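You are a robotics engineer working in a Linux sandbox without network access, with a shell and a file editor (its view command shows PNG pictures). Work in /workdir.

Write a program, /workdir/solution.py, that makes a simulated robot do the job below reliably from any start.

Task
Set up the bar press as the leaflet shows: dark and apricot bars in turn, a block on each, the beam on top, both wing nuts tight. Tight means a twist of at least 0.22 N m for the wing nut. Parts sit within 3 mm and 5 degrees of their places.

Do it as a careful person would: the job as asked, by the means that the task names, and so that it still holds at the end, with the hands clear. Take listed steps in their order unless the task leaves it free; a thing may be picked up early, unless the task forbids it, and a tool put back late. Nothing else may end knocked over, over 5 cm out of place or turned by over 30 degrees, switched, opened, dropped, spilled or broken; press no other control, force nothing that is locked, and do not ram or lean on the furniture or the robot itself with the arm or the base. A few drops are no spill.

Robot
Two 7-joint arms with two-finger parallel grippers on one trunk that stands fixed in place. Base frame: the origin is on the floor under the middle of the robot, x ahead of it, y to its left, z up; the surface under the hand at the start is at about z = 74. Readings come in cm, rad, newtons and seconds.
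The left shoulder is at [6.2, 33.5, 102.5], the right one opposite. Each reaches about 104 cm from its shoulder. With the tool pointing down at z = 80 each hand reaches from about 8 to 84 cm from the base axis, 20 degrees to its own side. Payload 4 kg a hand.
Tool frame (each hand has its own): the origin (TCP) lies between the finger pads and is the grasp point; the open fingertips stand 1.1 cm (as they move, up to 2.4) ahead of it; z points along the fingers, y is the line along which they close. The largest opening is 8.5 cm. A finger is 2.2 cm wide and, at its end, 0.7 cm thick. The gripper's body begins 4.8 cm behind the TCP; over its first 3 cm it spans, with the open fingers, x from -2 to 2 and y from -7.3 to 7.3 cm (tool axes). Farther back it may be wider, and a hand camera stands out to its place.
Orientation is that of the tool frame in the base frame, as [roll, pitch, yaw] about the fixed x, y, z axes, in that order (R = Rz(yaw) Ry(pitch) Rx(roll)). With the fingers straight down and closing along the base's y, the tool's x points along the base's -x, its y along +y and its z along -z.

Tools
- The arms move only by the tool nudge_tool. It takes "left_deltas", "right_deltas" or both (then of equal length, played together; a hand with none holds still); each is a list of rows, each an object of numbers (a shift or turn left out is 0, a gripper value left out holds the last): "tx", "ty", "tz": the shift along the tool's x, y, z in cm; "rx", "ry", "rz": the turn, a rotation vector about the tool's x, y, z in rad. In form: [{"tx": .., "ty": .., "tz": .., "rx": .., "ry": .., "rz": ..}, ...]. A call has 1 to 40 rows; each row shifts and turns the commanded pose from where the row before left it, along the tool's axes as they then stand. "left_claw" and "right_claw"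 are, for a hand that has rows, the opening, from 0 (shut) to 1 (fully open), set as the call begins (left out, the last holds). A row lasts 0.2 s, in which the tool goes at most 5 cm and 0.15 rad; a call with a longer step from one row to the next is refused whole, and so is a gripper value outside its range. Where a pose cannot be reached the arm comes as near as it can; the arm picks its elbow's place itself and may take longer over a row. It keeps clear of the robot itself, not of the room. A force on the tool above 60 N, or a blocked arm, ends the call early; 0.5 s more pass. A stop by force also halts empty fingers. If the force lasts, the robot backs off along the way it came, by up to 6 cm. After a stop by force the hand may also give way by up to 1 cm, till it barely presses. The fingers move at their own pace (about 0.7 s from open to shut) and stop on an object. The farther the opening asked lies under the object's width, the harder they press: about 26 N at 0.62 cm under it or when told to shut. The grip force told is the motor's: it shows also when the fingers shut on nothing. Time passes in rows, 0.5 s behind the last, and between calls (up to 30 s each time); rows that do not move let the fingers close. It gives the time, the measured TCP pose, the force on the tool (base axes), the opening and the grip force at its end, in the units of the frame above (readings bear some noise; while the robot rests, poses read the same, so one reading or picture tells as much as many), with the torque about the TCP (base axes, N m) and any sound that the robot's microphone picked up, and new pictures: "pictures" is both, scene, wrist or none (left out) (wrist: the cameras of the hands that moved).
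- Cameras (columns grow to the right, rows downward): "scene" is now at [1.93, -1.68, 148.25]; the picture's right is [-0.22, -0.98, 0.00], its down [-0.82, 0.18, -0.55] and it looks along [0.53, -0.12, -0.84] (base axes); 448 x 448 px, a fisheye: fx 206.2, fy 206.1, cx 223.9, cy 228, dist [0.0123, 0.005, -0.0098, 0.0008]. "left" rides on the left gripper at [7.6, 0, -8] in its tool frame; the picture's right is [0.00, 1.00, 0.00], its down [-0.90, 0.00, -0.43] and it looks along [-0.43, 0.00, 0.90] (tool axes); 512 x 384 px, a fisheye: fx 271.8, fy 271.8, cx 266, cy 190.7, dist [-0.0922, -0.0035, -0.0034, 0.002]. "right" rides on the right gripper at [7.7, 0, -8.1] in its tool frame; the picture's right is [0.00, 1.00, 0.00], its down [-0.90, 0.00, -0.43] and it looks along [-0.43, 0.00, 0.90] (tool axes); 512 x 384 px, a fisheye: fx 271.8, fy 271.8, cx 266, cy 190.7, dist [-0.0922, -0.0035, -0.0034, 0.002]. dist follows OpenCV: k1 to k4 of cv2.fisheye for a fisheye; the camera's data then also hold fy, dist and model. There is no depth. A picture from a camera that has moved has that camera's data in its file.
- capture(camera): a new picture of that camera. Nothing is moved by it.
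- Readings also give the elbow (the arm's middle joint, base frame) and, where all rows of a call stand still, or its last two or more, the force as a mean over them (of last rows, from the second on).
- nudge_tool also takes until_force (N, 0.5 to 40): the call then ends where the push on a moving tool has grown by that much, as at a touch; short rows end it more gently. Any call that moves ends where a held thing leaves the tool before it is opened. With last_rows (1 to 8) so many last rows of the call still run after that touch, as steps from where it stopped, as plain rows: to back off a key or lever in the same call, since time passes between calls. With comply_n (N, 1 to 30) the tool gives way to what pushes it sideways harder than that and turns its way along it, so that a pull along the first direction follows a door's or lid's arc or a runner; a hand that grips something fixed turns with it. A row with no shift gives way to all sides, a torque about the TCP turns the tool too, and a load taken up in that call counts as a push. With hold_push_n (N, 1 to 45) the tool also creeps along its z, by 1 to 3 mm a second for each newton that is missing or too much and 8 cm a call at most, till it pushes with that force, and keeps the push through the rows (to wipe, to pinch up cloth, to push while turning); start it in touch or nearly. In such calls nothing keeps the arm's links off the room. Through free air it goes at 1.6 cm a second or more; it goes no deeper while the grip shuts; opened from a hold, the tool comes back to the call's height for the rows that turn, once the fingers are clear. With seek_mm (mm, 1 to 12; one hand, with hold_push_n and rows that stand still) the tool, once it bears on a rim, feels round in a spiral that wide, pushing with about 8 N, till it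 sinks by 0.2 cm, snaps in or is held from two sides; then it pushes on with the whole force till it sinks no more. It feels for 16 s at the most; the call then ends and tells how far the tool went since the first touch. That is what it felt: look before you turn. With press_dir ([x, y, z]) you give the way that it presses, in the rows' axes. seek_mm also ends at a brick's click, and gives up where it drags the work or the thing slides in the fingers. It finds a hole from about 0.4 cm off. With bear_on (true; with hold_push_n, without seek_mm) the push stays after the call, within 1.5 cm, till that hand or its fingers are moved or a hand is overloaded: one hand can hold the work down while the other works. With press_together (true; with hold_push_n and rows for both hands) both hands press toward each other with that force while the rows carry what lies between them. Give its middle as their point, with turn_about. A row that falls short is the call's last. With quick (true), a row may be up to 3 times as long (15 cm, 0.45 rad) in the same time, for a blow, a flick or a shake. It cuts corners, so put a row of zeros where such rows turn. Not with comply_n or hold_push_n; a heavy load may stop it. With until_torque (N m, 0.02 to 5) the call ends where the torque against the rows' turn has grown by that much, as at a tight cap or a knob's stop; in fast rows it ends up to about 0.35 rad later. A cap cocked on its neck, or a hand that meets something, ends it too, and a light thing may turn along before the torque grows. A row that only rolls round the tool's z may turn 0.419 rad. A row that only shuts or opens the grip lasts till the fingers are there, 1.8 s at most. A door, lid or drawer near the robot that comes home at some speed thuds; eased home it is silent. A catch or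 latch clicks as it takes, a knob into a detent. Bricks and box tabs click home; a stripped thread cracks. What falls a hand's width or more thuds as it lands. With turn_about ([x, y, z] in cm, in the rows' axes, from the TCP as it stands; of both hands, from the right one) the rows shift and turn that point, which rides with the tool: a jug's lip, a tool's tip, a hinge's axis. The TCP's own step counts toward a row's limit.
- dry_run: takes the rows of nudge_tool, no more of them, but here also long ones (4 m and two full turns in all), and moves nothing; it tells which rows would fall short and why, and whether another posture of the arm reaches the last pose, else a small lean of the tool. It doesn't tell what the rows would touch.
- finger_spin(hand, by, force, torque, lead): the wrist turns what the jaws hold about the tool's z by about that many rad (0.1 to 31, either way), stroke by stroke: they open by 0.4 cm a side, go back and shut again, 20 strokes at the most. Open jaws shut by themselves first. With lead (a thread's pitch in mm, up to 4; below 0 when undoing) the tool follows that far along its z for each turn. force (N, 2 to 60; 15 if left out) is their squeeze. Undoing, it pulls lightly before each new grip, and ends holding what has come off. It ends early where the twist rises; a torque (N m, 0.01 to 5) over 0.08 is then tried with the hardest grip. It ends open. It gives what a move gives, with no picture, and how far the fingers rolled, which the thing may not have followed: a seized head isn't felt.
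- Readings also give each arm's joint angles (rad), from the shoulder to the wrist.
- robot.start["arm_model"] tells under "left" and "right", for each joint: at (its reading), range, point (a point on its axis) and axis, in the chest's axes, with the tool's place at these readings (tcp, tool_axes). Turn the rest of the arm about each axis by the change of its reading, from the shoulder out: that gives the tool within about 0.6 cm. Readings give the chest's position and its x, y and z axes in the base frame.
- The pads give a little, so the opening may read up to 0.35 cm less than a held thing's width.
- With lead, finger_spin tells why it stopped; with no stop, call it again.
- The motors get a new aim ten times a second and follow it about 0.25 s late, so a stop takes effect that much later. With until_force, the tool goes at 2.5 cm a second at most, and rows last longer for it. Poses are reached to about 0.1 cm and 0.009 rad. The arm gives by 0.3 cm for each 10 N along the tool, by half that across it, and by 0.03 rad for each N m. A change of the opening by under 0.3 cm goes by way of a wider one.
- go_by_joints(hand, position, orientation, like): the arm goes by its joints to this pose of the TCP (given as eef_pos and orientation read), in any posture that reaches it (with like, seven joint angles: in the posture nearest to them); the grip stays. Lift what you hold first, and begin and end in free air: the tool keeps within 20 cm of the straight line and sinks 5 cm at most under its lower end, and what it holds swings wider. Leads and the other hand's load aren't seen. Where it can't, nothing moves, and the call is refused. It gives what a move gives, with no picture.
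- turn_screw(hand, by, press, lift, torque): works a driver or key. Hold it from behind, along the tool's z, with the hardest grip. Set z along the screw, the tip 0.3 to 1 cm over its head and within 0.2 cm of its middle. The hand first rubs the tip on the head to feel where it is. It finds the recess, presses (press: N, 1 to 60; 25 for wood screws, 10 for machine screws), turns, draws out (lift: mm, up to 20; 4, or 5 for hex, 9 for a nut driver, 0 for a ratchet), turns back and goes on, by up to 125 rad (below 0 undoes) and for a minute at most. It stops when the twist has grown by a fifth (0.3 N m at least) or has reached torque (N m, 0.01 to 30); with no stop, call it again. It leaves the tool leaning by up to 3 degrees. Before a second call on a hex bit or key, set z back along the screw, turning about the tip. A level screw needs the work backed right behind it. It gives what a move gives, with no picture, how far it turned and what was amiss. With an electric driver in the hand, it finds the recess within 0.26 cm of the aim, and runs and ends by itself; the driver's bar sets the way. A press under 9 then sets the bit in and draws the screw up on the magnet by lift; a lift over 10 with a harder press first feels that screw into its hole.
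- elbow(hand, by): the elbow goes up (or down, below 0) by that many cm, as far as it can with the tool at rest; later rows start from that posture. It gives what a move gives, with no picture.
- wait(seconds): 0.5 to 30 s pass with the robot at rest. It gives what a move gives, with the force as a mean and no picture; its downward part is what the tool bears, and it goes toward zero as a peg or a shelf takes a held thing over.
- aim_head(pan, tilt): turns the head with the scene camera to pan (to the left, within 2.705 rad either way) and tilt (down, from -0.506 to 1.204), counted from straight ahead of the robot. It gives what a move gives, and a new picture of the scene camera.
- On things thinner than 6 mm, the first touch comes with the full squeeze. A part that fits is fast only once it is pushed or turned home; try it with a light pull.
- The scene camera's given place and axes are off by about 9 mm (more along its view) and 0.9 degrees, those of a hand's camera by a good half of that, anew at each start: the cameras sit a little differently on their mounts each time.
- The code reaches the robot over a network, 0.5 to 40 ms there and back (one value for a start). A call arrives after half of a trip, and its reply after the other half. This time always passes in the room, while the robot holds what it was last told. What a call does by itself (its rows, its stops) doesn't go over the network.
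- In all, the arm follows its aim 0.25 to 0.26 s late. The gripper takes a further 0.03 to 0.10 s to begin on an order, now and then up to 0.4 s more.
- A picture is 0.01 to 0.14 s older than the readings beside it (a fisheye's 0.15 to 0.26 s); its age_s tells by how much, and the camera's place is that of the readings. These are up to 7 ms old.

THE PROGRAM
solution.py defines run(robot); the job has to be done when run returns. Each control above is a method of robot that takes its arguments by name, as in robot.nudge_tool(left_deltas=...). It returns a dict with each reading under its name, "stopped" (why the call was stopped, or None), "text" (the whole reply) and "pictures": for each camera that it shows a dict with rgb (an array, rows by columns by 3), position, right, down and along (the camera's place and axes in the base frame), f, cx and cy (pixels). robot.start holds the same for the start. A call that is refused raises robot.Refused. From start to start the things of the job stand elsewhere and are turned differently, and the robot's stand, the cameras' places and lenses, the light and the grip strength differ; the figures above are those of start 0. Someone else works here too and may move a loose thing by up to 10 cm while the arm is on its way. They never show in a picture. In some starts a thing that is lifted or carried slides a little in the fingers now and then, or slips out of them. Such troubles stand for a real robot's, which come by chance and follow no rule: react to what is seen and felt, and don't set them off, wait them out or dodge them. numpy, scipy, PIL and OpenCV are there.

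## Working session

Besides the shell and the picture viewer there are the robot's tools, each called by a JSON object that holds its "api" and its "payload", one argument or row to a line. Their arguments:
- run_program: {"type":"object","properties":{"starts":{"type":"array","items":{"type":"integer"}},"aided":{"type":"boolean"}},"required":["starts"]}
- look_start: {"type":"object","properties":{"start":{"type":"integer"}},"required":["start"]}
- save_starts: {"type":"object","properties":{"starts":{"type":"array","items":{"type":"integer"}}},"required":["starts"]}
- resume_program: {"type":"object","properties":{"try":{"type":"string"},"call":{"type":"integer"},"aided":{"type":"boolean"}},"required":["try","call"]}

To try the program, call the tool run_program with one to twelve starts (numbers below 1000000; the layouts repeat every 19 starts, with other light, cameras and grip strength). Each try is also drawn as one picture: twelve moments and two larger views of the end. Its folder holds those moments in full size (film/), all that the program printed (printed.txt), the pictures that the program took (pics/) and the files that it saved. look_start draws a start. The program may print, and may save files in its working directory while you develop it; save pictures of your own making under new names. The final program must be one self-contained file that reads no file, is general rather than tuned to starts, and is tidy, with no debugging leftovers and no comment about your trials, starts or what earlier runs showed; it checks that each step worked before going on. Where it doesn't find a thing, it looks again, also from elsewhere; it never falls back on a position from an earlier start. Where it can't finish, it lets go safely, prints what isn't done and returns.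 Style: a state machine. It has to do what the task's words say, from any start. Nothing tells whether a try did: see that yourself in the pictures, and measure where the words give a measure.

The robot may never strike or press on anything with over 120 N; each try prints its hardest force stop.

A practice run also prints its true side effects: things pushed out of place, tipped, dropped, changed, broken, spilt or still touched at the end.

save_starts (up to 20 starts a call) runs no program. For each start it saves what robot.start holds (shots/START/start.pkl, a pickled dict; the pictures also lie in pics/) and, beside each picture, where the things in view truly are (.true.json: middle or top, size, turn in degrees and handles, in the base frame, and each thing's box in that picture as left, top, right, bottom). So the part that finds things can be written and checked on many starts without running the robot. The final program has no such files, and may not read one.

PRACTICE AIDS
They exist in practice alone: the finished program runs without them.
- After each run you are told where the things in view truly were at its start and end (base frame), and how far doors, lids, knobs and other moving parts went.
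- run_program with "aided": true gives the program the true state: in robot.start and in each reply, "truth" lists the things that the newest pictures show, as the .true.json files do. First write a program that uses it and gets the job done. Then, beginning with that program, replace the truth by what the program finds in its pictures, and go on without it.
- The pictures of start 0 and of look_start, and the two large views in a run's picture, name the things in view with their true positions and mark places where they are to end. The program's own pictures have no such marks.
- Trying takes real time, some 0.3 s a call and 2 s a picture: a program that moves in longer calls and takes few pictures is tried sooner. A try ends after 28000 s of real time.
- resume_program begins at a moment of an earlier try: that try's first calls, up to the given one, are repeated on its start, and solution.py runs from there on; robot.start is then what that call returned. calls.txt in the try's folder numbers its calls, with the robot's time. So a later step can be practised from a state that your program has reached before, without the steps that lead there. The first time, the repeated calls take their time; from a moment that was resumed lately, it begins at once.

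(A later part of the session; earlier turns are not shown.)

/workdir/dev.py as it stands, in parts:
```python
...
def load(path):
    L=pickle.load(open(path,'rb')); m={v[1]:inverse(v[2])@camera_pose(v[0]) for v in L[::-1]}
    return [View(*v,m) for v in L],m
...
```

{"api": "run_program", "payload": {
  "starts": [112,113,114,115,116,117,118,119,120,121,122,123]
}}

```text
start 112: the program ran to its end; ended at 1284 s after 744 calls; force stops 0; side effects: none; picture: runs/042_start112/film.png
truly, at the start (base frame, cm): press base middle [46.8, 2.1, 80.7], turned -89.0 degrees; side wall middle [51.2, 27.1, 78.1], turned -89.0 degrees; side wall middle [56.0, 27.2, 78.1], turned -89.0 degrees; cross plate middle [30.8, 24.4, 77.6], turned -89.0 degrees; cross plate middle [34.2, 24.5, 77.6], turned -89.0 degrees; cross plate middle [37.6, 24.5, 77.6], turned -89.0 degrees; cross plate middle [41.0, 24.5, 77.6], turned -89.0 degrees; cross plate middle [44.4, 24.6, 77.6], turned -89.0 degrees; dark bar middle [38.4, -42.1, 75.8], turned -63.0 degrees; press block middle [47.5, -44.3, 75.8], turned 19.0 degrees; apricot bar middle [29.8, -17.1, 76.4], turned -158.0 degrees; press block middle [59.8, -8.0, 77.2], turned -98.0 degrees; dark bar middle [64.3, -27.6, 75.0], turned 149.0 degrees; press block middle [42.0, -16.4, 77.2], turned 156.0 degrees; apricot bar middle [51.6, -26.6, 76.8], turned -16.0 degrees; press block middle [37.7, -31.3, 77.2], turned -95.0 degrees
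truly, at the end (base frame, cm): press base middle [46.8, 2.1, 80.7], turned -89.0 degrees; side wall middle [42.3, 2.1, 79.0], turned 91.0 degrees; side wall middle [51.3, 2.2, 79.0], turned -89.0 degrees; cross plate middle [46.9, -5.0, 79.6], turned -179.0 degrees; cross plate middle [46.7, 9.3, 79.6], turned 1.0 degrees; cross plate middle [46.9, -1.5, 79.6], turned 1.0 degrees; cross plate middle [46.8, 5.7, 79.6], turned 1.0 degrees; cross plate middle [46.8, 2.1, 79.6], turned 1.0 degrees; press block middle [46.9, 0.4, 81.6], turned 91.0 degrees; press block middle [46.7, 7.4, 81.6], turned -89.0 degrees; press block middle [46.9, 3.9, 81.6], turned 91.0 degrees; press block middle [46.9, -3.2, 81.6], turned -89.0 degrees; press beam middle [46.8, 2.0, 84.2], turned -89.0 degrees; wing nut middle [46.6, 12.9, 86.2], turned 83.0 degrees; wing nut middle [46.9, -8.7, 86.2], turned 47.0 degrees; plate holder middle [37.4, 24.5, 76.1], turned -90.0 degrees
Setback in pick: the block is not where it was.
A wing nut is tight at 0.41 N m.
A wing nut is tight at 0.34 N m.
The press is set up and both wing nuts are tight.

start 113: the program ran to its end; ended at 1235 s after 720 calls; force stops 0; side effects: none; picture: runs/042_start113/film.png
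truly, at the start (base frame, cm): press base middle [56.8, -4.0, 80.7], turned -90.0 degrees; side wall middle [61.4, 21.0, 78.1], turned -90.0 degrees; side wall middle [66.2, 21.0, 78.1], turned -90.0 degrees; cross plate middle [41.0, 18.5, 77.6], turned -90.0 degrees; cross plate middle [44.4, 18.5, 77.6], turned -90.0 degrees; cross plate middle [47.8, 18.5, 77.6], turned -90.0 degrees; cross plate middle [51.2, 18.5, 77.6], turned -90.0 degrees; cross plate middle [54.6, 18.5, 77.6], turned -90.0 degrees; dark bar middle [51.2, -48.0, 75.8], turned -123.0 degrees; press block middle [44.1, -31.7, 77.2], turned -26.0 degrees; apricot bar middle [40.5, -41.9, 76.4], turned -119.0 degrees; press block middle [37.3, -6.3, 77.2], turned 166.0 degrees; dark bar middle [66.1, -29.1, 76.8], turned -18.0 degrees; press block middle [68.7, -48.4, 75.8], turned 98.0 degrees; apricot bar middle [70.2, -15.2, 76.4], turned -158.0 degrees; press block middle [74.5, -31.8, 75.8], turned -74.0 degrees
truly, at the end (base frame, cm): press base middle [56.8, -3.9, 80.7], turned -91.0 degrees; side wall middle [61.3, -3.9, 79.0], turned -91.0 degrees; side wall middle [52.3, -3.8, 79.0], turned 89.0 degrees; cross plate middle [56.7, -11.0, 79.6], turned 179.0 degrees; cross plate middle [56.7, -7.4, 79.6], turned 179.0 degrees; cross plate middle [56.7, -0.3, 79.6], turned -1.0 degrees; cross plate middle [56.8, -3.9, 79.6], turned -1.0 degrees; cross plate middle [56.8, 3.3, 79.6], turned -1.0 degrees; press block middle [56.7, -9.2, 81.6], turned 89.0 degrees; press block middle [56.8, -2.1, 81.6], turned -91.0 degrees; press block middle [56.8, 1.4, 81.6], turned 89.0 degrees; press block middle [56.8, -5.7, 81.6], turned -90.0 degrees; press beam middle [56.7, -3.9, 84.2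], turned -91.0 degrees; wing nut middle [56.9, 6.9, 86.2], turned -24.0 degrees; wing nut middle [56.7, -14.7, 86.2], turned -54.0 degrees; plate holder middle [47.7, 18.5, 76.1], turned -90.0 degrees
A wing nut is tight at 0.39 N m.
A wing nut is tight at 0.36 N m.
The press is set up and both wing nuts are tight.

start 114: the program ran to its end; ended at 1514 s after 843 calls; force stops 0; side effects: none; picture: runs/042_start114/film.png
truly, at the start (base frame, cm): press base middle [61.8, -4.7, 80.6], turned -180.0 degrees; side wall middle [63.5, 20.7, 78.1], turned -92.0 degrees; side wall middle [68.3, 20.6, 78.1], turned -92.0 degrees; cross plate middle [43.0, 19.0, 77.6], turned -92.0 degrees; cross plate middle [46.4, 18.8, 77.6], turned -92.0 degrees; cross plate middle [49.8, 18.7, 77.6], turned -92.0 degrees; cross plate middle [53.2, 18.6, 77.6], turned -92.0 degrees; cross plate middle [56.6, 18.5, 77.6], turned -92.0 degrees; dark bar middle [48.9, -32.6, 76.4], turned -176.0 degrees; press block middle [55.7, -51.4, 75.6], turned 81.0 degrees; apricot bar middle [62.2, -38.8, 76.8], turned 17.0 degrees; press block middle [36.5, -9.5, 77.2], turned -180.0 degrees; dark bar middle [43.7, -21.8, 76.4], turned 96.0 degrees; press block middle [35.6, -23.1, 77.2], turned 178.0 degrees; apricot bar middle [73.4, -40.7, 75.7], turned 80.0 degrees; press block middle [40.4, -41.7, 77.2], turned 134.0 degrees
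truly, at the end (base frame, cm): press base middle [61.9, -5.0, 80.6], turned 179.0 degrees; side wall middle [62.0, -0.5, 78.9], turned -1.0 degrees; side wall middle [61.8, -9.5, 78.9], turned 179.0 degrees; cross plate middle [69.2, -5.1, 79.4], turned -91.0 degrees; cross plate middle [58.4, -5.0, 79.5], turned 89.0 degrees; cross plate middle [65.6, -5.0, 79.5], turned 89.0 degrees; cross plate middle [61.9, -5.0, 79.5], turned 89.0 degrees; cross plate middle [54.8, -4.9, 79.6], turned 89.0 degrees; press block middle [67.3, -5.1, 81.4], turned 179.0 degrees; press block middle [56.7, -5.0, 81.5], turned -1.0 degrees; press block middle [63.7, -5.0, 81.5], turned -1.0 degrees; press block middle [60.2, -4.9, 81.5], turned 179.0 degrees; press beam middle [62.0, -5.0, 84.1], turned -1.0 degrees; wing nut middle [51.2, -4.8, 86.2], turned 69.0 degrees; wing nut middle [72.8, -5.2, 86.0], turned -148.0 degrees; plate holder middle [49.8, 18.7, 76.1], turned -92.0 degrees
Setback in inspect: the wall is not where it was.
Setback in align: the right arm was stopped in row 6 (right hand): the held thing left the tool; the commanded pose is now the measured one.
Setback in align: the right arm was stopped in row 14 (right hand): the held thing left the tool; the commanded pose is now the measured one.
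A wing nut is tight at 0.34 N m.
A wing nut is tight at 0.45 N m.
The press is set up and both wing nuts are tight.

start 115: the program ran to its end; ended at 1251 s after 714 calls; force stops 0; side effects: none; picture: runs/042_start115/film.png
truly, at the start (base frame, cm): press base middle [68.2, -7.4, 80.7], turned 114.0 degrees; side wall middle [67.5, 17.0, 78.1], turned -90.0 degrees; side wall middle [72.3, 17.0, 78.1], turned -90.0 degrees; cross plate middle [47.1, 14.5, 77.6], turned -90.0 degrees; cross plate middle [50.5, 14.5, 77.6], turned -90.0 degrees; cross plate middle [53.9, 14.5, 77.6], turned -90.0 degrees; cross plate middle [57.3, 14.5, 77.6], turned -90.0 degrees; cross plate middle [60.7, 14.5, 77.6], turned -90.0 degrees; dark bar middle [42.4, -29.4, 76.4], turned -167.0 degrees; press block middle [43.1, -2.6, 77.2], turned 26.0 degrees; apricot bar middle [79.3, -42.8, 75.0], turned 16.0 degrees; press block middle [46.2, -47.2, 77.2], turned -174.0 degrees; dark bar middle [54.1, -25.3, 76.4], turned 78.0 degrees; press block middle [60.5, -53.5, 75.8], turned 72.0 degrees; apricot bar middle [68.2, -32.4, 76.8], turned 58.0 degrees; press block middle [41.0, -41.8, 77.2], turned 173.0 degrees
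truly, at the end (base frame, cm): press base middle [68.1, -7.3, 80.7], turned 114.0 degrees; side wall middle [72.3, -5.5, 79.0], turned -66.0 degrees; side wall middle [64.0, -9.2, 79.0], turned 114.0 degrees; cross plate middle [69.7, -10.6, 79.6], turned 25.0 degrees; cross plate middle [66.7, -4.0, 79.6], turned 24.0 degrees; cross plate middle [68.2, -7.3, 79.6], turned 24.0 degrees; cross plate middle [65.3, -0.7, 79.6], turned -156.0 degrees; cross plate middle [71.1, -13.9, 79.6], turned -155.0 degrees; press block middle [67.5, -5.6, 81.6], turned 114.0 degrees; apricot bar middle [70.3, -12.3, 78.8], turned 114.0 degrees; press block middle [66.0, -2.4, 81.6], turned -65.0 degrees; dark bar middle [66.0, -2.4, 78.8], turned 113.0 degrees; press block middle [68.9, -9.0, 81.6], turned 114.0 degrees; apricot bar middle [67.5, -5.7, 78.8], turned 116.0 degrees; press block middle [70.4, -12.2, 81.6], turned -65.0 degrees; press beam middle [68.2, -7.3, 84.2], turned 114.0 degrees
A wing nut is tight at 0.34 N m.
A wing nut is tight at 0.38 N m.
The press is set up and both wing nuts are tight.

start 116: the program ran to its end; ended at 1263 s after 745 calls; force stops 0; side effects: none; picture: runs/042_start116/film.png
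truly, at the start (base frame, cm): press base middle [56.8, 11.0, 80.7], turned -90.0 degrees; side wall middle [61.4, 36.0, 78.1], turned -90.0 degrees; side wall middle [66.2, 36.0, 78.1], turned -90.0 degrees; cross plate middle [41.0, 33.5, 77.6], turned -90.0 degrees; cross plate middle [44.4, 33.5, 77.6], turned -90.0 degrees; cross plate middle [47.8, 33.5, 77.6], turned -90.0 degrees; cross plate middle [51.2, 33.5, 77.6], turned -90.0 degrees; cross plate middle [54.6, 33.5, 77.6], turned -90.0 degrees; dark bar middle [75.1, -16.5, 75.0], turned -82.0 degrees; press block middle [50.8, -7.5, 77.2], turned -90.0 degrees; apricot bar middle [63.3, -19.3, 76.8], turned -90.0 degrees; press block middle [40.7, -4.3, 77.2], turned 70.0 degrees; dark bar middle [73.0, 8.2, 75.0], turned 10.0 degrees; press block middle [35.4, -16.5, 77.2], turned 171.0 degrees; apricot bar middle [51.5, -33.2, 75.9], turned -161.0 degrees; press block middle [40.3, -27.4, 77.2], turned -54.0 degrees
truly, at the end (base frame, cm): press base middle [56.8, 11.1, 80.7], turned -91.0 degrees; side wall middle [61.3, 11.0, 79.0], turned -91.0 degrees; side wall middle [52.3, 11.1, 79.0], turned 89.0 degrees; cross plate middle [56.8, 3.9, 79.6], turned -1.0 degrees; cross plate middle [56.9, 18.3, 79.6], turned 0.0 degrees; cross plate middle [56.8, 11.1, 79.6], turned 0.0 degrees; cross plate middle [56.9, 14.7, 79.6], turned 0.0 degrees; press block middle [56.8, 16.4, 81.6], turned 90.0 degrees; press block middle [56.8, 12.8, 81.6], turned 90.0 degrees; press block middle [56.7, 9.3, 81.6], turned 89.0 degrees; press block middle [56.7, 5.7, 81.6], turned -91.0 degrees; press beam middle [56.8, 11.0, 84.2], turned -90.0 degrees; wing nut middle [56.9, 21.9, 86.2], turned -93.0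 degrees; plate holder middle [47.7, 33.5, 76.1], turned -91.0 degrees; wall holder middle [63.8, 36.0, 76.2], turned -90.0 degrees; grey cutting board middle [52.3, 11.0, 74.7], turned -90.0 degrees
A wing nut is tight at 0.43 N m.
A wing nut is tight at 0.39 N m.
The press is set up and both wing nuts are tight.

start 117: the program ran to its end; ended at 1412 s after 822 calls; force stops 0; side effects: none; picture: runs/042_start117/film.png
truly, at the start (base frame, cm): press base middle [51.8, 6.0, 80.7], turned -90.0 degrees; side wall middle [56.4, 31.0, 78.1], turned -90.0 degrees; side wall middle [61.2, 31.0, 78.1], turned -90.0 degrees; cross plate middle [36.0, 28.5, 77.6], turned -90.0 degrees; cross plate middle [39.4, 28.5, 77.6], turned -90.0 degrees; cross plate middle [42.8, 28.5, 77.6], turned -90.0 degrees; cross plate middle [46.2, 28.5, 77.6], turned -90.0 degrees; cross plate middle [49.6, 28.5, 77.6], turned -90.0 degrees; dark bar middle [57.1, -22.5, 76.8], turned 145.0 degrees; press block middle [37.5, -13.0, 77.2], turned 155.0 degrees; apricot bar middle [69.1, -28.2, 75.5], turned 36.0 degrees; press block middle [30.5, -24.0, 77.2], turned -165.0 degrees; dark bar middle [41.3, -39.1, 75.7], turned -131.0 degrees; press block middle [45.9, -13.7, 77.2], turned 15.0 degrees; apricot bar middle [50.7, -39.5, 75.0], turned -56.0 degrees; press block middle [39.5, -30.4, 77.2], turned 116.0 degrees
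truly, at the end (base frame, cm): press base middle [51.7, 6.1, 80.7], turned -90.0 degrees; side wall middle [56.2, 6.1, 79.0], turned -90.0 degrees; side wall middle [47.2, 6.1, 79.0], turned 90.0 degrees; cross plate middle [51.7, -1.0, 79.6], turned 0.0 degrees; cross plate middle [51.7, 13.3, 79.6], turned 0.0 degrees; cross plate middle [51.7, 2.6, 79.6], turned 0.0 degrees; cross plate middle [51.8, 9.7, 79.6], turned 0.0 degrees; cross plate middle [51.8, 6.2, 79.6], turned 0.0 degrees; press block middle [51.7, 7.9, 81.6], turned -90.0 degrees; press block middle [51.7, 0.7, 81.6], turned -90.0 degrees; press block middle [51.8, 11.4, 81.6], turned 90.0 degrees; press block middle [51.8, 4.4, 81.6], turned 90.0 degrees; press beam middle [51.7, 6.1, 84.2], turned -90.0 degrees; wing nut middle [51.7, -4.7, 86.2], turned 67.0 degrees; wing nut middle [51.7, 16.9, 86.2], turned -74.0 degrees; plate holder middle [42.7, 28.5, 76.1], turned -90.0 degrees
Setback in insert: the wall met the press too early.
A wing nut is tight at 0.43 N m.
Setback in pick: the nut is not where it was.
A wing nut is tight at 0.42 N m.
The press is set up and both wing nuts are tight.

start 118: the program ran to its end; ended at 1345 s after 776 calls; force stops 0; side effects: none; picture: runs/042_start118/film.png
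truly, at the start (base frame, cm): press base middle [60.0, 3.2, 80.7], turned 2.0 degrees; side wall middle [61.4, 21.0, 78.1], turned -90.0 degrees; side wall middle [66.2, 21.0, 78.1], turned -90.0 degrees; cross plate middle [41.0, 18.5, 77.6], turned -90.0 degrees; cross plate middle [44.4, 18.5, 77.6], turned -90.0 degrees; cross plate middle [47.8, 18.5, 77.6], turned -90.0 degrees; cross plate middle [51.2, 18.5, 77.6], turned -90.0 degrees; cross plate middle [54.6, 18.5, 77.6], turned -90.0 degrees; dark bar middle [63.3, -34.8, 76.8], turned 88.0 degrees; press block middle [50.5, -27.6, 77.2], turned -170.0 degrees; apricot bar middle [64.7, -48.4, 75.0], turned -100.0 degrees; press block middle [42.0, -41.2, 77.2], turned 160.0 degrees; dark bar middle [69.9, -16.3, 76.4], turned 116.0 degrees; press block middle [50.8, -34.5, 77.2], turned -90.0 degrees; apricot bar middle [62.5, -26.6, 76.8], turned -49.0 degrees; press block middle [52.7, -49.0, 75.8], turned 104.0 degrees
truly, at the end (base frame, cm): press base middle [60.1, 3.2, 80.7], turned 2.0 degrees; side wall middle [60.2, -1.3, 79.0], turned -179.0 degrees; side wall middle [60.0, 7.7, 79.0], turned 2.0 degrees; cross plate middle [52.9, 3.0, 79.6], turned -89.0 degrees; cross plate middle [63.7, 3.3, 79.6], turned -89.0 degrees; cross plate middle [60.1, 3.2, 79.6], turned -89.0 degrees; cross plate middle [56.5, 3.1, 79.6], turned -89.0 degrees; cross plate middle [67.3, 3.3, 79.6], turned 91.0 degrees; press block middle [61.9, 3.3, 81.6], turned -179.0 degrees; press block middle [54.7, 3.1, 81.6], turned -179.0 degrees; press block middle [65.5, 3.4, 81.6], turned 1.0 degrees; press block middle [58.3, 3.2, 81.6], turned -179.0 degrees; press beam middle [60.1, 3.3, 84.2], turned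 1.0 degrees; wing nut middle [70.9, 3.5, 86.2], turned 83.0 degrees; wing nut middle [49.3, 2.9, 86.2], turned 167.0 degrees; plate holder middle [47.7, 18.5, 76.1], turned -90.0 degrees
A wing nut is tight at 0.35 N m.
A wing nut is tight at 0.38 N m.
The press is set up and both wing nuts are tight.

start 119: the program ran to its end; ended at 1656 s after 939 calls; force stops 0; side effects: none; picture: runs/042_start119/film.png
truly, at the start (base frame, cm): press base middle [39.8, 3.3, 80.7], turned -91.0 degrees; side wall middle [47.8, 26.2, 78.1], turned -92.0 degrees; side wall middle [52.6, 26.1, 78.1], turned -92.0 degrees; cross plate middle [27.3, 24.3, 77.6], turned -92.0 degrees; cross plate middle [30.7, 24.2, 77.6], turned -92.0 degrees; cross plate middle [34.1, 24.1, 77.6], turned -92.0 degrees; cross plate middle [37.5, 24.0, 77.6], turned -92.0 degrees; cross plate middle [40.9, 23.9, 77.6], turned -92.0 degrees; dark bar middle [58.6, -11.8, 75.0], turned -5.0 degrees; press block middle [36.0, -17.0, 77.2], turned -92.0 degrees; apricot bar middle [48.4, -25.5, 76.8], turned 38.0 degrees; press block middle [35.5, -22.0, 77.2], turned 81.0 degrees; dark bar middle [45.8, -42.3, 75.6], turned -92.0 degrees; press block middle [31.5, -43.1, 76.6], turned -141.0 degrees; apricot bar middle [49.2, -17.7, 76.8], turned -95.0 degrees; press block middle [29.7, -32.3, 77.2], turned 85.0 degrees
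truly, at the end (base frame, cm): press base middle [39.8, 3.4, 80.7], turned -91.0 degrees; side wall middle [35.3, 3.4, 79.0], turned 89.0 degrees; side wall middle [44.3, 3.3, 79.0], turned -91.0 degrees; cross plate middle [39.6, -3.8, 79.6], turned -1.0 degrees; cross plate middle [39.9, 10.6, 79.6], turned -1.0 degrees; cross plate middle [39.7, -0.2, 79.6], turned -1.0 degrees; cross plate middle [39.8, 7.0, 79.6], turned -1.0 degrees; cross plate middle [39.9, 3.4, 79.6], turned -1.0 degrees; press block middle [39.8, 8.7, 81.6], turned -91.0 degrees; press block middle [39.8, 5.1, 81.6], turned 89.0 degrees; press block middle [39.8, 1.6, 81.6], turned -91.0 degrees; press block middle [39.7, -1.9, 81.6], turned 89.0 degrees; press beam middle [39.8, 3.4, 84.2], turned 89.0 degrees; wing nut middle [39.7, -7.4, 86.2], turned 58.0 degrees; wing nut middle [40.0, 14.2, 86.2], turned -38.0 degrees; plate holder middle [34.1, 24.1, 76.1], turned -92.0 degrees
Setback in insert: the dark bar seems to have shifted in the fingers.
Setback in insert: the block met the press too early.
Setback in align: the left arm was stopped in row 7 (left hand): the held thing left the tool; the commanded pose is now the measured one.
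Setback in pick: the nut is not where it was.
A wing nut is tight at 0.38 N m.
A wing nut is tight at 0.53 N m.
The press is set up and both wing nuts are tight.

start 120: the program ran to its end; ended at 1249 s after 725 calls; force stops 0; side effects: none; picture: runs/042_start120/film.png
truly, at the start (base frame, cm): press base middle [46.1, 2.6, 80.7], turned -91.0 degrees; side wall middle [51.1, 27.5, 78.1], turned -91.0 degrees; side wall middle [55.9, 27.5, 78.1], turned -91.0 degrees; cross plate middle [30.6, 25.3, 77.6], turned -91.0 degrees; cross plate middle [34.0, 25.3, 77.6], turned -91.0 degrees; cross plate middle [37.4, 25.2, 77.6], turned -91.0 degrees; cross plate middle [40.8, 25.2, 77.6], turned -91.0 degrees; cross plate middle [44.2, 25.1, 77.6], turned -91.0 degrees; dark bar middle [30.3, -31.3, 76.4], turned 105.0 degrees; press block middle [49.0, -45.0, 75.8], turned 54.0 degrees; apricot bar middle [58.2, -6.0, 76.4], turned 79.0 degrees; press block middle [31.5, -42.6, 75.8], turned -89.0 degrees; dark bar middle [54.2, -26.0, 76.8], turned 143.0 degrees; press block middle [41.2, -25.7, 77.2], turned 43.0 degrees; apricot bar middle [64.1, -31.9, 75.0], turned 64.0 degrees; press block middle [38.1, -16.4, 77.2], turned 127.0 degrees
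truly, at the end (base frame, cm): press base middle [46.1, 2.6, 80.7], turned -91.0 degrees; side wall middle [41.6, 2.7, 79.0], turned 89.0 degrees; side wall middle [50.6, 2.6, 79.0], turned -91.0 degrees; cross plate middle [46.0, -4.6, 79.6], turned 179.0 degrees; cross plate middle [46.2, 9.9, 79.6], turned -1.0 degrees; cross plate middle [46.0, -1.0, 79.6], turned -1.0 degrees; cross plate middle [46.2, 6.2, 79.6], turned -1.0 degrees; cross plate middle [46.1, 2.6, 79.6], turned -1.0 degrees; press block middle [46.2, 8.0, 81.6], turned 89.0 degrees; press block middle [45.9, -2.7, 81.6], turned -91.0 degrees; press block middle [46.0, 0.9, 81.6], turned 89.0 degrees; press block middle [46.1, 4.4, 81.6], turned -91.0 degrees; press beam middle [46.1, 2.7, 84.2], turned -91.0 degrees; wing nut middle [45.9, -8.2, 86.2], turned 57.0 degrees; wing nut middle [46.2, 13.4, 86.2], turned -91.0 degrees; plate holder middle [37.3, 25.2, 76.1], turned -91.0 degrees
A wing nut is tight at 0.35 N m.
A wing nut is tight at 0.35 N m.
The press is set up and both wing nuts are tight.

start 121: the program ran to its end; ended at 1411 s after 795 calls; force stops 0; side effects: none; picture: runs/042_start121/film.png
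truly, at the start (base frame, cm): press base middle [59.4, 5.7, 80.7], turned 178.0 degrees; side wall middle [60.4, 37.0, 78.1], turned -89.0 degrees; side wall middle [65.2, 37.1, 78.1], turned -89.0 degrees; cross plate middle [40.1, 34.1, 77.6], turned -89.0 degrees; cross plate middle [43.5, 34.1, 77.6], turned -89.0 degrees; cross plate middle [46.9, 34.2, 77.6], turned -89.0 degrees; cross plate middle [50.3, 34.3, 77.6], turned -89.0 degrees; cross plate middle [53.7, 34.3, 77.6], turned -89.0 degrees; dark bar middle [37.1, -16.1, 76.4], turned -2.0 degrees; press block middle [49.6, 18.1, 77.2], turned -46.0 degrees; apricot bar middle [74.7, -17.8, 75.0], turned -172.0 degrees; press block middle [47.8, -25.2, 77.2], turned 128.0 degrees; dark bar middle [68.9, -32.6, 75.0], turned 95.0 degrees; press block middle [48.7, -11.7, 77.2], turned 141.0 degrees; apricot bar middle [45.1, -33.4, 75.0], turned -92.0 degrees; press block middle [38.3, -25.4, 77.2], turned -144.0 degrees
truly, at the end (base frame, cm): press base middle [59.1, 5.6, 80.7], turned 178.0 degrees; side wall middle [59.3, 10.1, 79.0], turned -2.0 degrees; side wall middle [58.9, 1.1, 79.0], turned 178.0 degrees; cross plate middle [66.3, 5.3, 79.6], turned 87.0 degrees; cross plate middle [51.9, 5.9, 79.6], turned 87.0 degrees; cross plate middle [62.7, 5.4, 79.6], turned 87.0 degrees; cross plate middle [59.1, 5.6, 79.6], turned 87.0 degrees; cross plate middle [55.5, 5.7, 79.6], turned 87.0 degrees; press block middle [53.8, 5.8, 81.6], turned 177.0 degrees; press block middle [57.3, 5.7, 81.6], turned -3.0 degrees; press block middle [60.9, 5.4, 81.6], turned -3.0 degrees; press block middle [64.5, 5.3, 81.6], turned -2.0 degrees; press beam middle [59.2, 5.6, 84.2], turned -3.0 degrees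; wing nut middle [48.3, 6.1, 86.2], turned 91.0 degrees; wing nut middle [69.9, 5.2, 86.2], turned 148.0 degrees; plate holder middle [46.7, 34.1, 76.1], turned -90.0 degrees
Setback in pick: the beam is not where it was.
A wing nut is tight at 0.50 N m.
A wing nut is tight at 0.38 N m.
The press is set up and both wing nuts are tight.

start 122: the program ran to its end; ended at 2080 s after 1189 calls; force stops 0; side effects: press block3 is still touched; picture: runs/042_start122/film.png
truly, at the start (base frame, cm): press base middle [41.8, 6.0, 80.7], turned -90.0 degrees; side wall middle [46.4, 31.0, 78.1], turned -90.0 degrees; side wall middle [51.2, 31.0, 78.1], turned -90.0 degrees; cross plate middle [26.0, 28.5, 77.6], turned -90.0 degrees; cross plate middle [29.4, 28.5, 77.6], turned -90.0 degrees; cross plate middle [32.8, 28.5, 77.6], turned -90.0 degrees; cross plate middle [36.2, 28.5, 77.6], turned -90.0 degrees; cross plate middle [39.6, 28.5, 77.6], turned -90.0 degrees; dark bar middle [58.5, -21.4, 75.0], turned -160.0 degrees; press block middle [35.2, -10.1, 77.2], turned -85.0 degrees; apricot bar middle [54.4, 4.6, 76.4], turned 48.0 degrees; press block middle [37.7, -29.9, 77.2], turned 147.0 degrees; dark bar middle [48.3, -18.7, 76.8], turned -90.0 degrees; press block middle [26.8, -28.7, 77.2], turned -46.0 degrees; apricot bar middle [52.5, -39.6, 75.5], turned 93.0 degrees; press block middle [23.6, -12.5, 77.2], turned -5.0 degrees
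truly, at the end (base frame, cm): press base middle [41.8, 6.0, 80.7], turned -90.0 degrees; side wall middle [46.3, 6.0, 79.0], turned 90.0 degrees; side wall middle [37.3, 6.0, 79.0], turned 90.0 degrees; cross plate middle [41.8, -1.1, 79.6], turned 0.0 degrees; cross plate middle [41.7, 13.2, 79.6], turned 0.0 degrees; cross plate middle [41.8, 2.4, 79.6], turned 0.0 degrees; cross plate middle [41.7, 9.6, 79.6], turned 0.0 degrees; cross plate middle [41.8, 6.0, 79.6], turned 0.0 degrees; press block middle [41.8, 11.3, 81.6], turned -90.0 degrees; press block middle [41.8, 7.8, 81.6], turned -90.0 degrees; press block middle [41.8, 4.3, 81.6], turned 90.0 degrees; apricot bar middle [41.9, 0.7, 78.8], turned -91.0 degrees; press block middle [12.1, -11.5, 75.8], turned -2.0 degrees; press beam middle [20.1, 11.1, 76.2], turned -90.0 degrees; wing nut middle [53.7, -2.7, 76.5], turned -168.0 degrees; wing nut middle [35.8, -39.4, 75.1], turned -132.0 degrees
Setback in align: the left arm was stopped in row 3 (left hand): the held thing left the tool; the commanded pose is now the measured one.
Setback in insert: the plate met the press too early.
Setback in insert: the dark bar seems to have shifted in the fingers.
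Setback in align: the left arm was stopped in row 8 (left hand): the held thing left the tool; the commanded pose is now the measured one.
Setback in search: no block is to be seen.
Setback in search: no block is to be seen.
Setback in search: no block is to be seen.
Setback in search: no block is to be seen.
Setback in search: no block is to be seen.
Setback in search: no block is to be seen.
Setback in pick: the block is not where it was.
Setback in inspect: the block is not where it was.
Setback in search: no block is to be seen.
Setback in search: no block is to be seen.
Setback in search: no block is to be seen.
Setback in search: no block is to be seen.
Setback in search: no block is to be seen.
Setback in search: no block is to be seen.
Setback in search: no block is to be seen.
Setback in search: no block is to be seen.
Setback in search: the right arm did not get where it should.
Setback in search: the right arm did not get where it should.
Setback in search: the right arm did not get where it should.
Setback in search: the right arm did not get where it should.
Setback in search: the right arm did not get where it should.
Setback in recover: this takes too many tries.
Not done: 1 x block, 1 x beam, 2 x nut not fitted.

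start 123: the program ran to its end; ended at 1589 s after 920 calls; force stops 0; side effects: none; picture: runs/042_start123/film.png
truly, at the start (base frame, cm): press base middle [56.8, 1.0, 80.7], turned -90.0 degrees; side wall middle [61.4, 26.0, 78.1], turned -90.0 degrees; side wall middle [66.2, 26.0, 78.1], turned -90.0 degrees; cross plate middle [41.0, 23.5, 77.6], turned -90.0 degrees; cross plate middle [44.4, 23.5, 77.6], turned -90.0 degrees; cross plate middle [47.8, 23.5, 77.6], turned -90.0 degrees; cross plate middle [51.2, 23.5, 77.6], turned -90.0 degrees; cross plate middle [54.6, 23.5, 77.6], turned -90.0 degrees; dark bar middle [64.3, -27.5, 76.8], turned -17.0 degrees; press block middle [76.3, -8.2, 75.4], turned 179.0 degrees; apricot bar middle [73.7, -41.1, 75.0], turned -56.0 degrees; press block middle [72.8, -25.8, 75.8], turned -3.0 degrees; dark bar middle [56.9, -43.8, 75.7], turned -51.0 degrees; press block middle [48.3, -44.6, 76.5], turned 170.0 degrees; apricot bar middle [63.3, -34.9, 76.8], turned -90.0 degrees; press block middle [47.9, -27.1, 77.2], turned 52.0 degrees
truly, at the end (base frame, cm): press base middle [56.7, 1.0, 80.7], turned -90.0 degrees; side wall middle [61.2, 1.0, 79.0], turned -90.0 degrees; side wall middle [52.2, 1.0, 79.0], turned 90.0 degrees; cross plate middle [56.7, -6.1, 79.6], turned -180.0 degrees; cross plate middle [56.6, 8.2, 79.6], turned -180.0 degrees; cross plate middle [56.6, 1.0, 79.6], turned 0.0 degrees; cross plate middle [56.6, -2.6, 79.6], turned 0.0 degrees; cross plate middle [56.7, 4.6, 79.6], turned 0.0 degrees; press block middle [56.7, -4.3, 81.6], turned 90.0 degrees; press block middle [56.6, 2.8, 81.6], turned 90.0 degrees; press block middle [56.8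, -0.8, 81.6], turned 90.0 degrees; press block middle [56.7, 6.3, 81.6], turned 90.0 degrees; press beam middle [56.7, 1.1, 84.2], turned -90.0 degrees; wing nut middle [56.7, -9.8, 86.2], turned -107.0 degrees; plate holder middle [47.6, 23.5, 76.1], turned -90.0 degrees; wall holder middle [64.0, 26.0, 76.2], turned -90.0 degrees
Setback in pick: the plate has slipped out of the fingers.
Setback in pick: the plate has slipped out of the fingers.
Setback in insert: the block met the press too early.
Setback in insert: the block met the press too early.
A wing nut is tight at 0.38 N m.
A wing nut is tight at 0.39 N m.
The press is set up and both wing nuts are tight.
```

View /workdir/runs/042_start122/film.png

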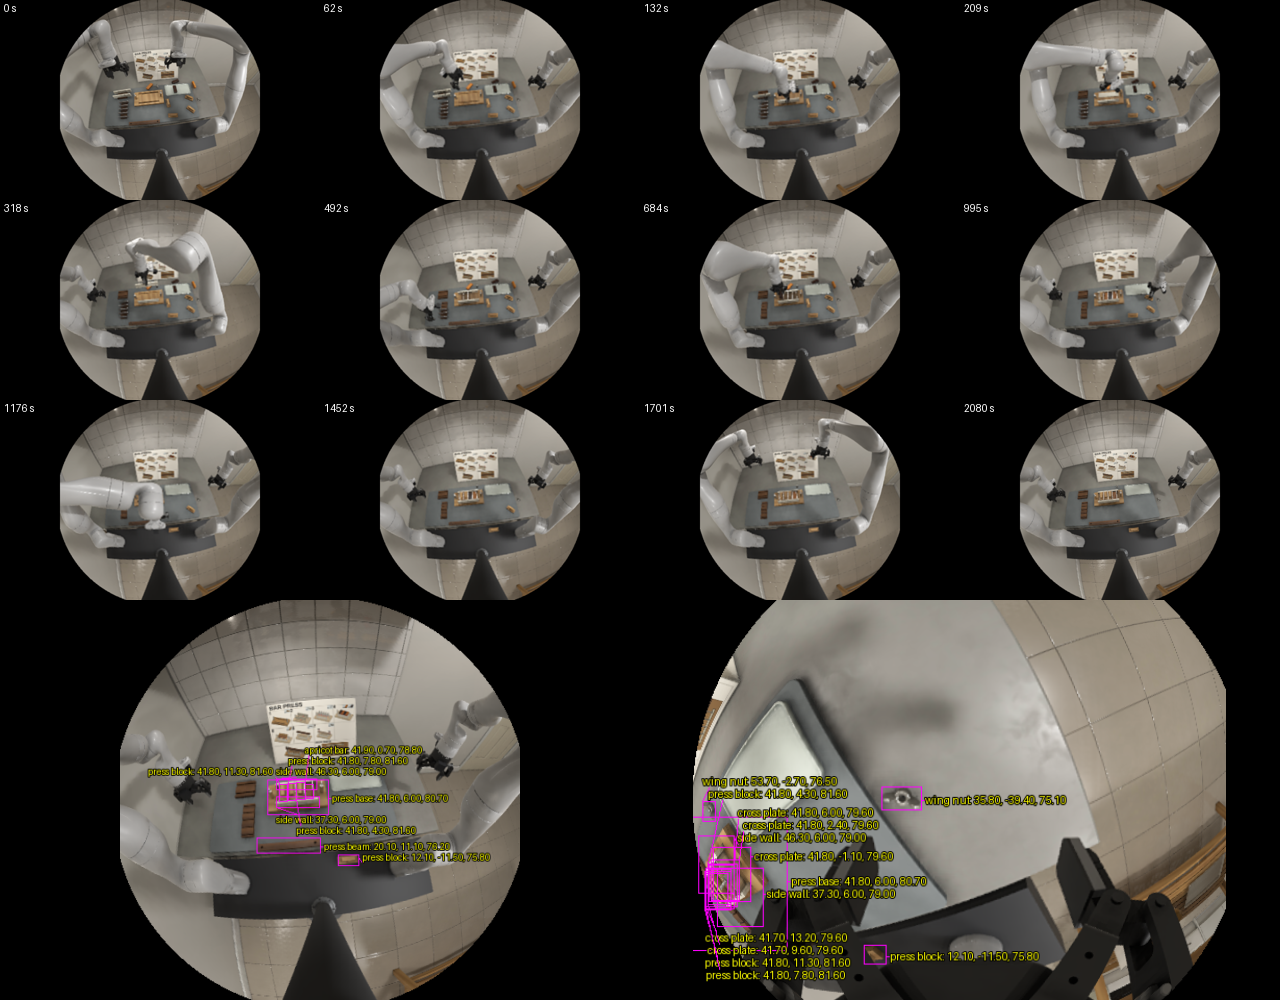

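```bash
cd /workdir; ls runs/042_start122 runs/042_start122/film; ls runs/042_start122/pics | wc -l; ls runs/042_start122/pics | tail -4; head -c 1200 runs/042_start122/calls.txt; echo ...; tail -45 runs/042_start122/calls.txt | cut -c1-260
```

```text
runs/042_start122:
calls.txt
film
film.png
pics
printed.txt
solution.py

runs/042_start122/film:
00_0s.png
01_62s.png
02_132s.png
03_209s.png
04_318s.png
05_492s.png
06_684s.png
07_995s.png
08_1176s.png
09_1452s.png
10_1701s.png
11_2080s.png
498
997_left.json
997_left.png
998_right.json
998_right.png
1 0.8 s nudge_tool
2 1.5 s nudge_tool
3 9.4 s go_by_joints
4 19.3 s go_by_joints
5 20.3 s wait
6 20.3 s capture
7 20.4 s capture
8 22.9 s nudge_tool
9 23.9 s wait
10 23.9 s capture
11 23.9 s capture
12 26.4 s nudge_tool
13 27.4 s wait
14 27.5 s capture
15 27.5 s capture
16 30.2 s nudge_tool
17 31.2 s wait
18 31.2 s capture
19 31.2 s capture
20 36.3 s nudge_tool
21 41.4 s nudge_tool
22 43.5 s elbow
23 44.5 s wait
24 44.5 s capture
25 48.5 s nudge_tool
26 49.5 s wait
27 49.5 s capture
28 53.4 s nudge_tool
29 55.0 s elbow
30 56.1 s wait
31 56.1 s capture
32 59.6 s nudge_tool
33 62.3 s nudge_tool
34 63.4 s wait
35 63.4 s capture
36 67.3 s nudge_tool
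37 68.3 s wait
38 68.3 s capture
39 72.2 s nudge_tool
40 73.3 s wait
41 73.3 s capture
42 98.5 s nudge_tool
43 99.6 s wait
44 99.6 s capture
45 101.5 s nudge_tool
46 102.5 s wait
47 102.5 s capture
48 108.7 s nudge_tool
49 111.4 s nudge_tool
50 112.4 s wait
51 112.4 s capture
52 114.2 s nudge_tool
53 115.9 s nudge_tool
54 116.9 s nudge_tool
55 118.8 s nudge_tool
56 124.9 s nudge_tool
57 128.3 s nudge_tool
58 129.6 s nudge_tool
59 130.6 s wait
60 130.7 s capture
61 131.6 s nudge_tool
62 132.5 s nudge_tool
63 133.6 s nudge_tool
64 134.7 s nud...
1145 2014.1 s nudge_tool
1146 2015.0 s nudge_tool
1147 2020.8 s nudge_tool
1148 2025.3 s nudge_tool
1149 2026.3 s wait
1150 2027.0 s nudge_tool
1151 2028.7 s nudge_tool
1152 2029.5 s nudge_tool
1153 2030.5 s wait
1154 2031.2 s nudge_tool
1155 2032.9 s nudge_tool
1156 2037.4 s nudge_tool
1157 2038.2 s nudge_tool
1158 2038.9 s nudge_tool
1159 2040.4 s go_by_joints
1160 2043.7 s go_by_joints
1161 2044.7 s wait
1162 2044.7 s capture
1163 2044.7 s capture
1164 2047.4 s nudge_tool
1165 2048.4 s wait
1166 2048.4 s capture
1167 2048.4 s capture
1168 2051.0 s nudge_tool
1169 2052.0 s wait
1170 2052.0 s capture
1171 2052.0 s capture
1172 2054.6 s nudge_tool
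1173 2055.6 s wait
1174 2055.6 s capture
1175 2055.6 s capture
1176 2059.9 s nudge_tool
1177 2063.6 s nudge_tool
1178 2064.7 s wait
1179 2065.4 s nudge_tool
1180 2067.1 s nudge_tool
1181 2068.0 s nudge_tool
1182 2069.0 s wait
1183 2069.8 s nudge_tool
1184 2070.7 s nudge_tool
1185 2071.8 s nudge_tool
1186 2072.8 s wait
1187 2073.5 s nudge_tool
1188 2075.3 s nudge_tool
1189 2080.0 s nudge_tool
```

```bash
cd /workdir; cat > t33.py <<'E'
import glob,json,sys,numpy as np,cv2
d=sys.argv[1]; P=np.array(list(map(float,sys.argv[2].split(',')))); lo,hi=int(sys.argv[3]),int(sys.argv[4]); R=float(sys.argv[5]) if len(sys.argv)>5 else 16
out=[]
for f in glob.glob(f'runs/{d}/pics/*.json'):
    n=int(f.split('/')[-1].split('_')[0])
    if not lo<=n<=hi or 'true' in f or 'scene' in f: continue
    c=json.load(open(f)); v=P-np.array(c['position']); l=np.array([v@c['right'],v@c['down'],v@c['along']]); r=np.hypot(*l[:2]); a=np.arctan2(r,l[2]); k=c['dist']
    b=a*(1+k[0]*a*a+k[1]*a**4+k[2]*a**6+k[3]*a**8); px=np.array([c['cx'],c['cy']])+c['f']*l[:2]/r*b
    if a<0.95 and 10<px[0]<500 and 10<px[1]<374: out.append((n,np.linalg.norm(v),px,f,c['position']))
out.sort(key=lambda o:o[0]); print([(o[0],round(o[1])) for o in out])
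pick=[out[int(i)] for i in np.linspace(0,len(out)-1,min(12,len(out)))]
T=[]
for n,dist,px,f,pos in pick:
    im=cv2.imread(f[:-5]+'.png'); s=int(2*R*272/dist); t=cv2.resize(cv2.getRectSubPix(im,(s,s),tuple(map(float,px))),(320,320),interpolation=cv2.INTER_CUBIC)
    cv2.putText(t,f"{n} {np.round(pos).astype(int)}",(3,14),0,0.5,(0,0,255)); T.append(t)
T+=[T[0]*0]*(12-len(T)); cv2.imwrite('v/a.png',np.vstack([np.hstack(T[i:i+4]) for i in (0,4,8)]))
E
awk '$2>1000 && $2<1260' runs/042_start122/calls.txt | grep capture | awk '{printf "%s:%s ",$1,$2}'; echo; python t33.py 042_start122 15,-11.5,75.8 560 760
```

```text
601:1012.0 614:1034.9 617:1037.9 621:1044.4 634:1069.6 637:1073.4 640:1077.3 643:1079.3 646:1083.2 649:1087.0 660:1121.5 661:1121.5 664:1125.2 665:1125.2 668:1128.8 669:1128.8 672:1132.5 673:1132.5 677:1141.0 680:1144.9 683:1148.8 686:1150.8 689:1154.5 693:1159.6 703:1191.4 704:1191.4 707:1195.1 708:1195.2 711:1198.7 712:1198.7 715:1202.3 716:1202.3 721:1216.0 724:1219.8 727:1223.5 731:1231.8 735:1238.8 738:1242.6 
[(589, 41), (603, 35), (606, 36), (610, 32), (619, 45), (636, 32), (650, 44), (663, 29), (666, 29), (670, 19), (684, 24), (687, 30), (690, 30), (693, 34), (696, 35), (699, 31), (711, 69), (712, 43), (716, 63), (719, 69), (720, 69), (723, 51), (724, 51), (728, 34), (731, 30), (734, 29), (737, 35), (740, 25), (744, 28), (755, 60), (756, 44), (759, 76), (760, 64)]
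```

View /workdir/v/a.png

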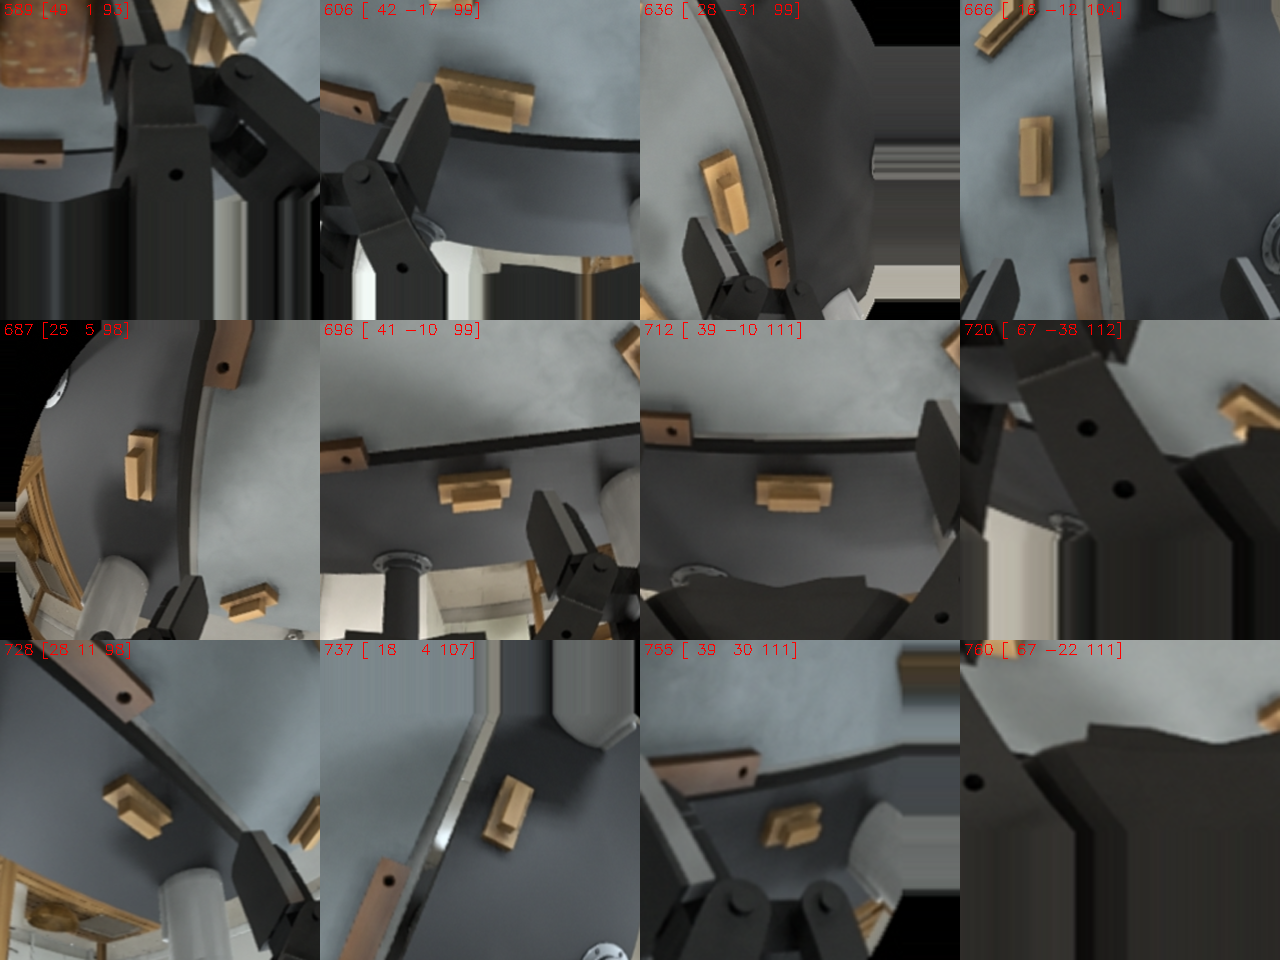

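```bash
cd /workdir; cat > t34.py <<'E'
import glob,json,sys,numpy as np,cv2
def ortho(f,z):
    c=json.load(open(f)); X,Y=np.meshgrid(np.arange(30,-15,-0.1),np.arange(60,-60,-0.1),indexing='ij'); v=np.stack([X,Y,X*0+z],-1)-np.array(c['position'])
    l=v@np.array([c['right'],c['down'],c['along']]).T; r=np.hypot(l[...,0],l[...,1]); a=np.arctan2(r,l[...,2]); k=c['dist']
    b=a*(1+k[0]*a*a+k[1]*a**4+k[2]*a**6+k[3]*a**8); px=(np.array([c['cx'],c['cy']])+c['f']*l[...,:2]*(b/r)[...,None]).astype(np.float32)
    im=cv2.remap(cv2.imread(f[:-5]+'.png'),px[...,0],px[...,1],cv2.INTER_LINEAR); im[a>1.1]=0
    im=(255*(im/255.)**0.7).astype(np.uint8)
    for x in range(-10,30,10): cv2.line(im,(0,(30-x)*10),(1199,(30-x)*10),(0,255,0),1); cv2.putText(im,str(x),(2,(30-x)*10-2),0,.4,(0,0,255))
    for y in range(-50,60,10): cv2.line(im,((60-y)*10,0),((60-y)*10,449),(0,255,0),1); cv2.putText(im,str(y),((60-y)*10+2,10),0,.4,(0,0,255))
    print(f,np.round(c['position'],1)); return im
d='runs/042_start122/pics/'
cv2.imwrite('v/a.png',np.vstack([ortho(glob.glob(d+n+'*.json')[0],74) for n in ('000_scene','712_','737_')]))
E
python t34.py; python - <<'E'
import pickle,glob,json
s=pickle.load(open('/workdir/shots/0/start.pkl','rb')); print(s['arm_model']['right']['point'][:2], s['arm_model']['right']['range'])
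E
```

```text
runs/042_start122/pics/000_scene.json [  1.2  -0.8 147.4]
runs/042_start122/pics/712_right.json [ 39.4  -9.9 111.4]
runs/042_start122/pics/737_left.json [ 18.    3.6 107. ]
[[6.0, -33.0, -12.84], [5.6, -33.36, 0.0]] [[-3.05433, 3.05433], [-2.19911, 2.19911], [-3.05433, 3.05433], [0.03491, 2.53073], [-3.05433, 3.05433], [-2.04204, 2.04204], [-3.05433, 3.05433]]
```

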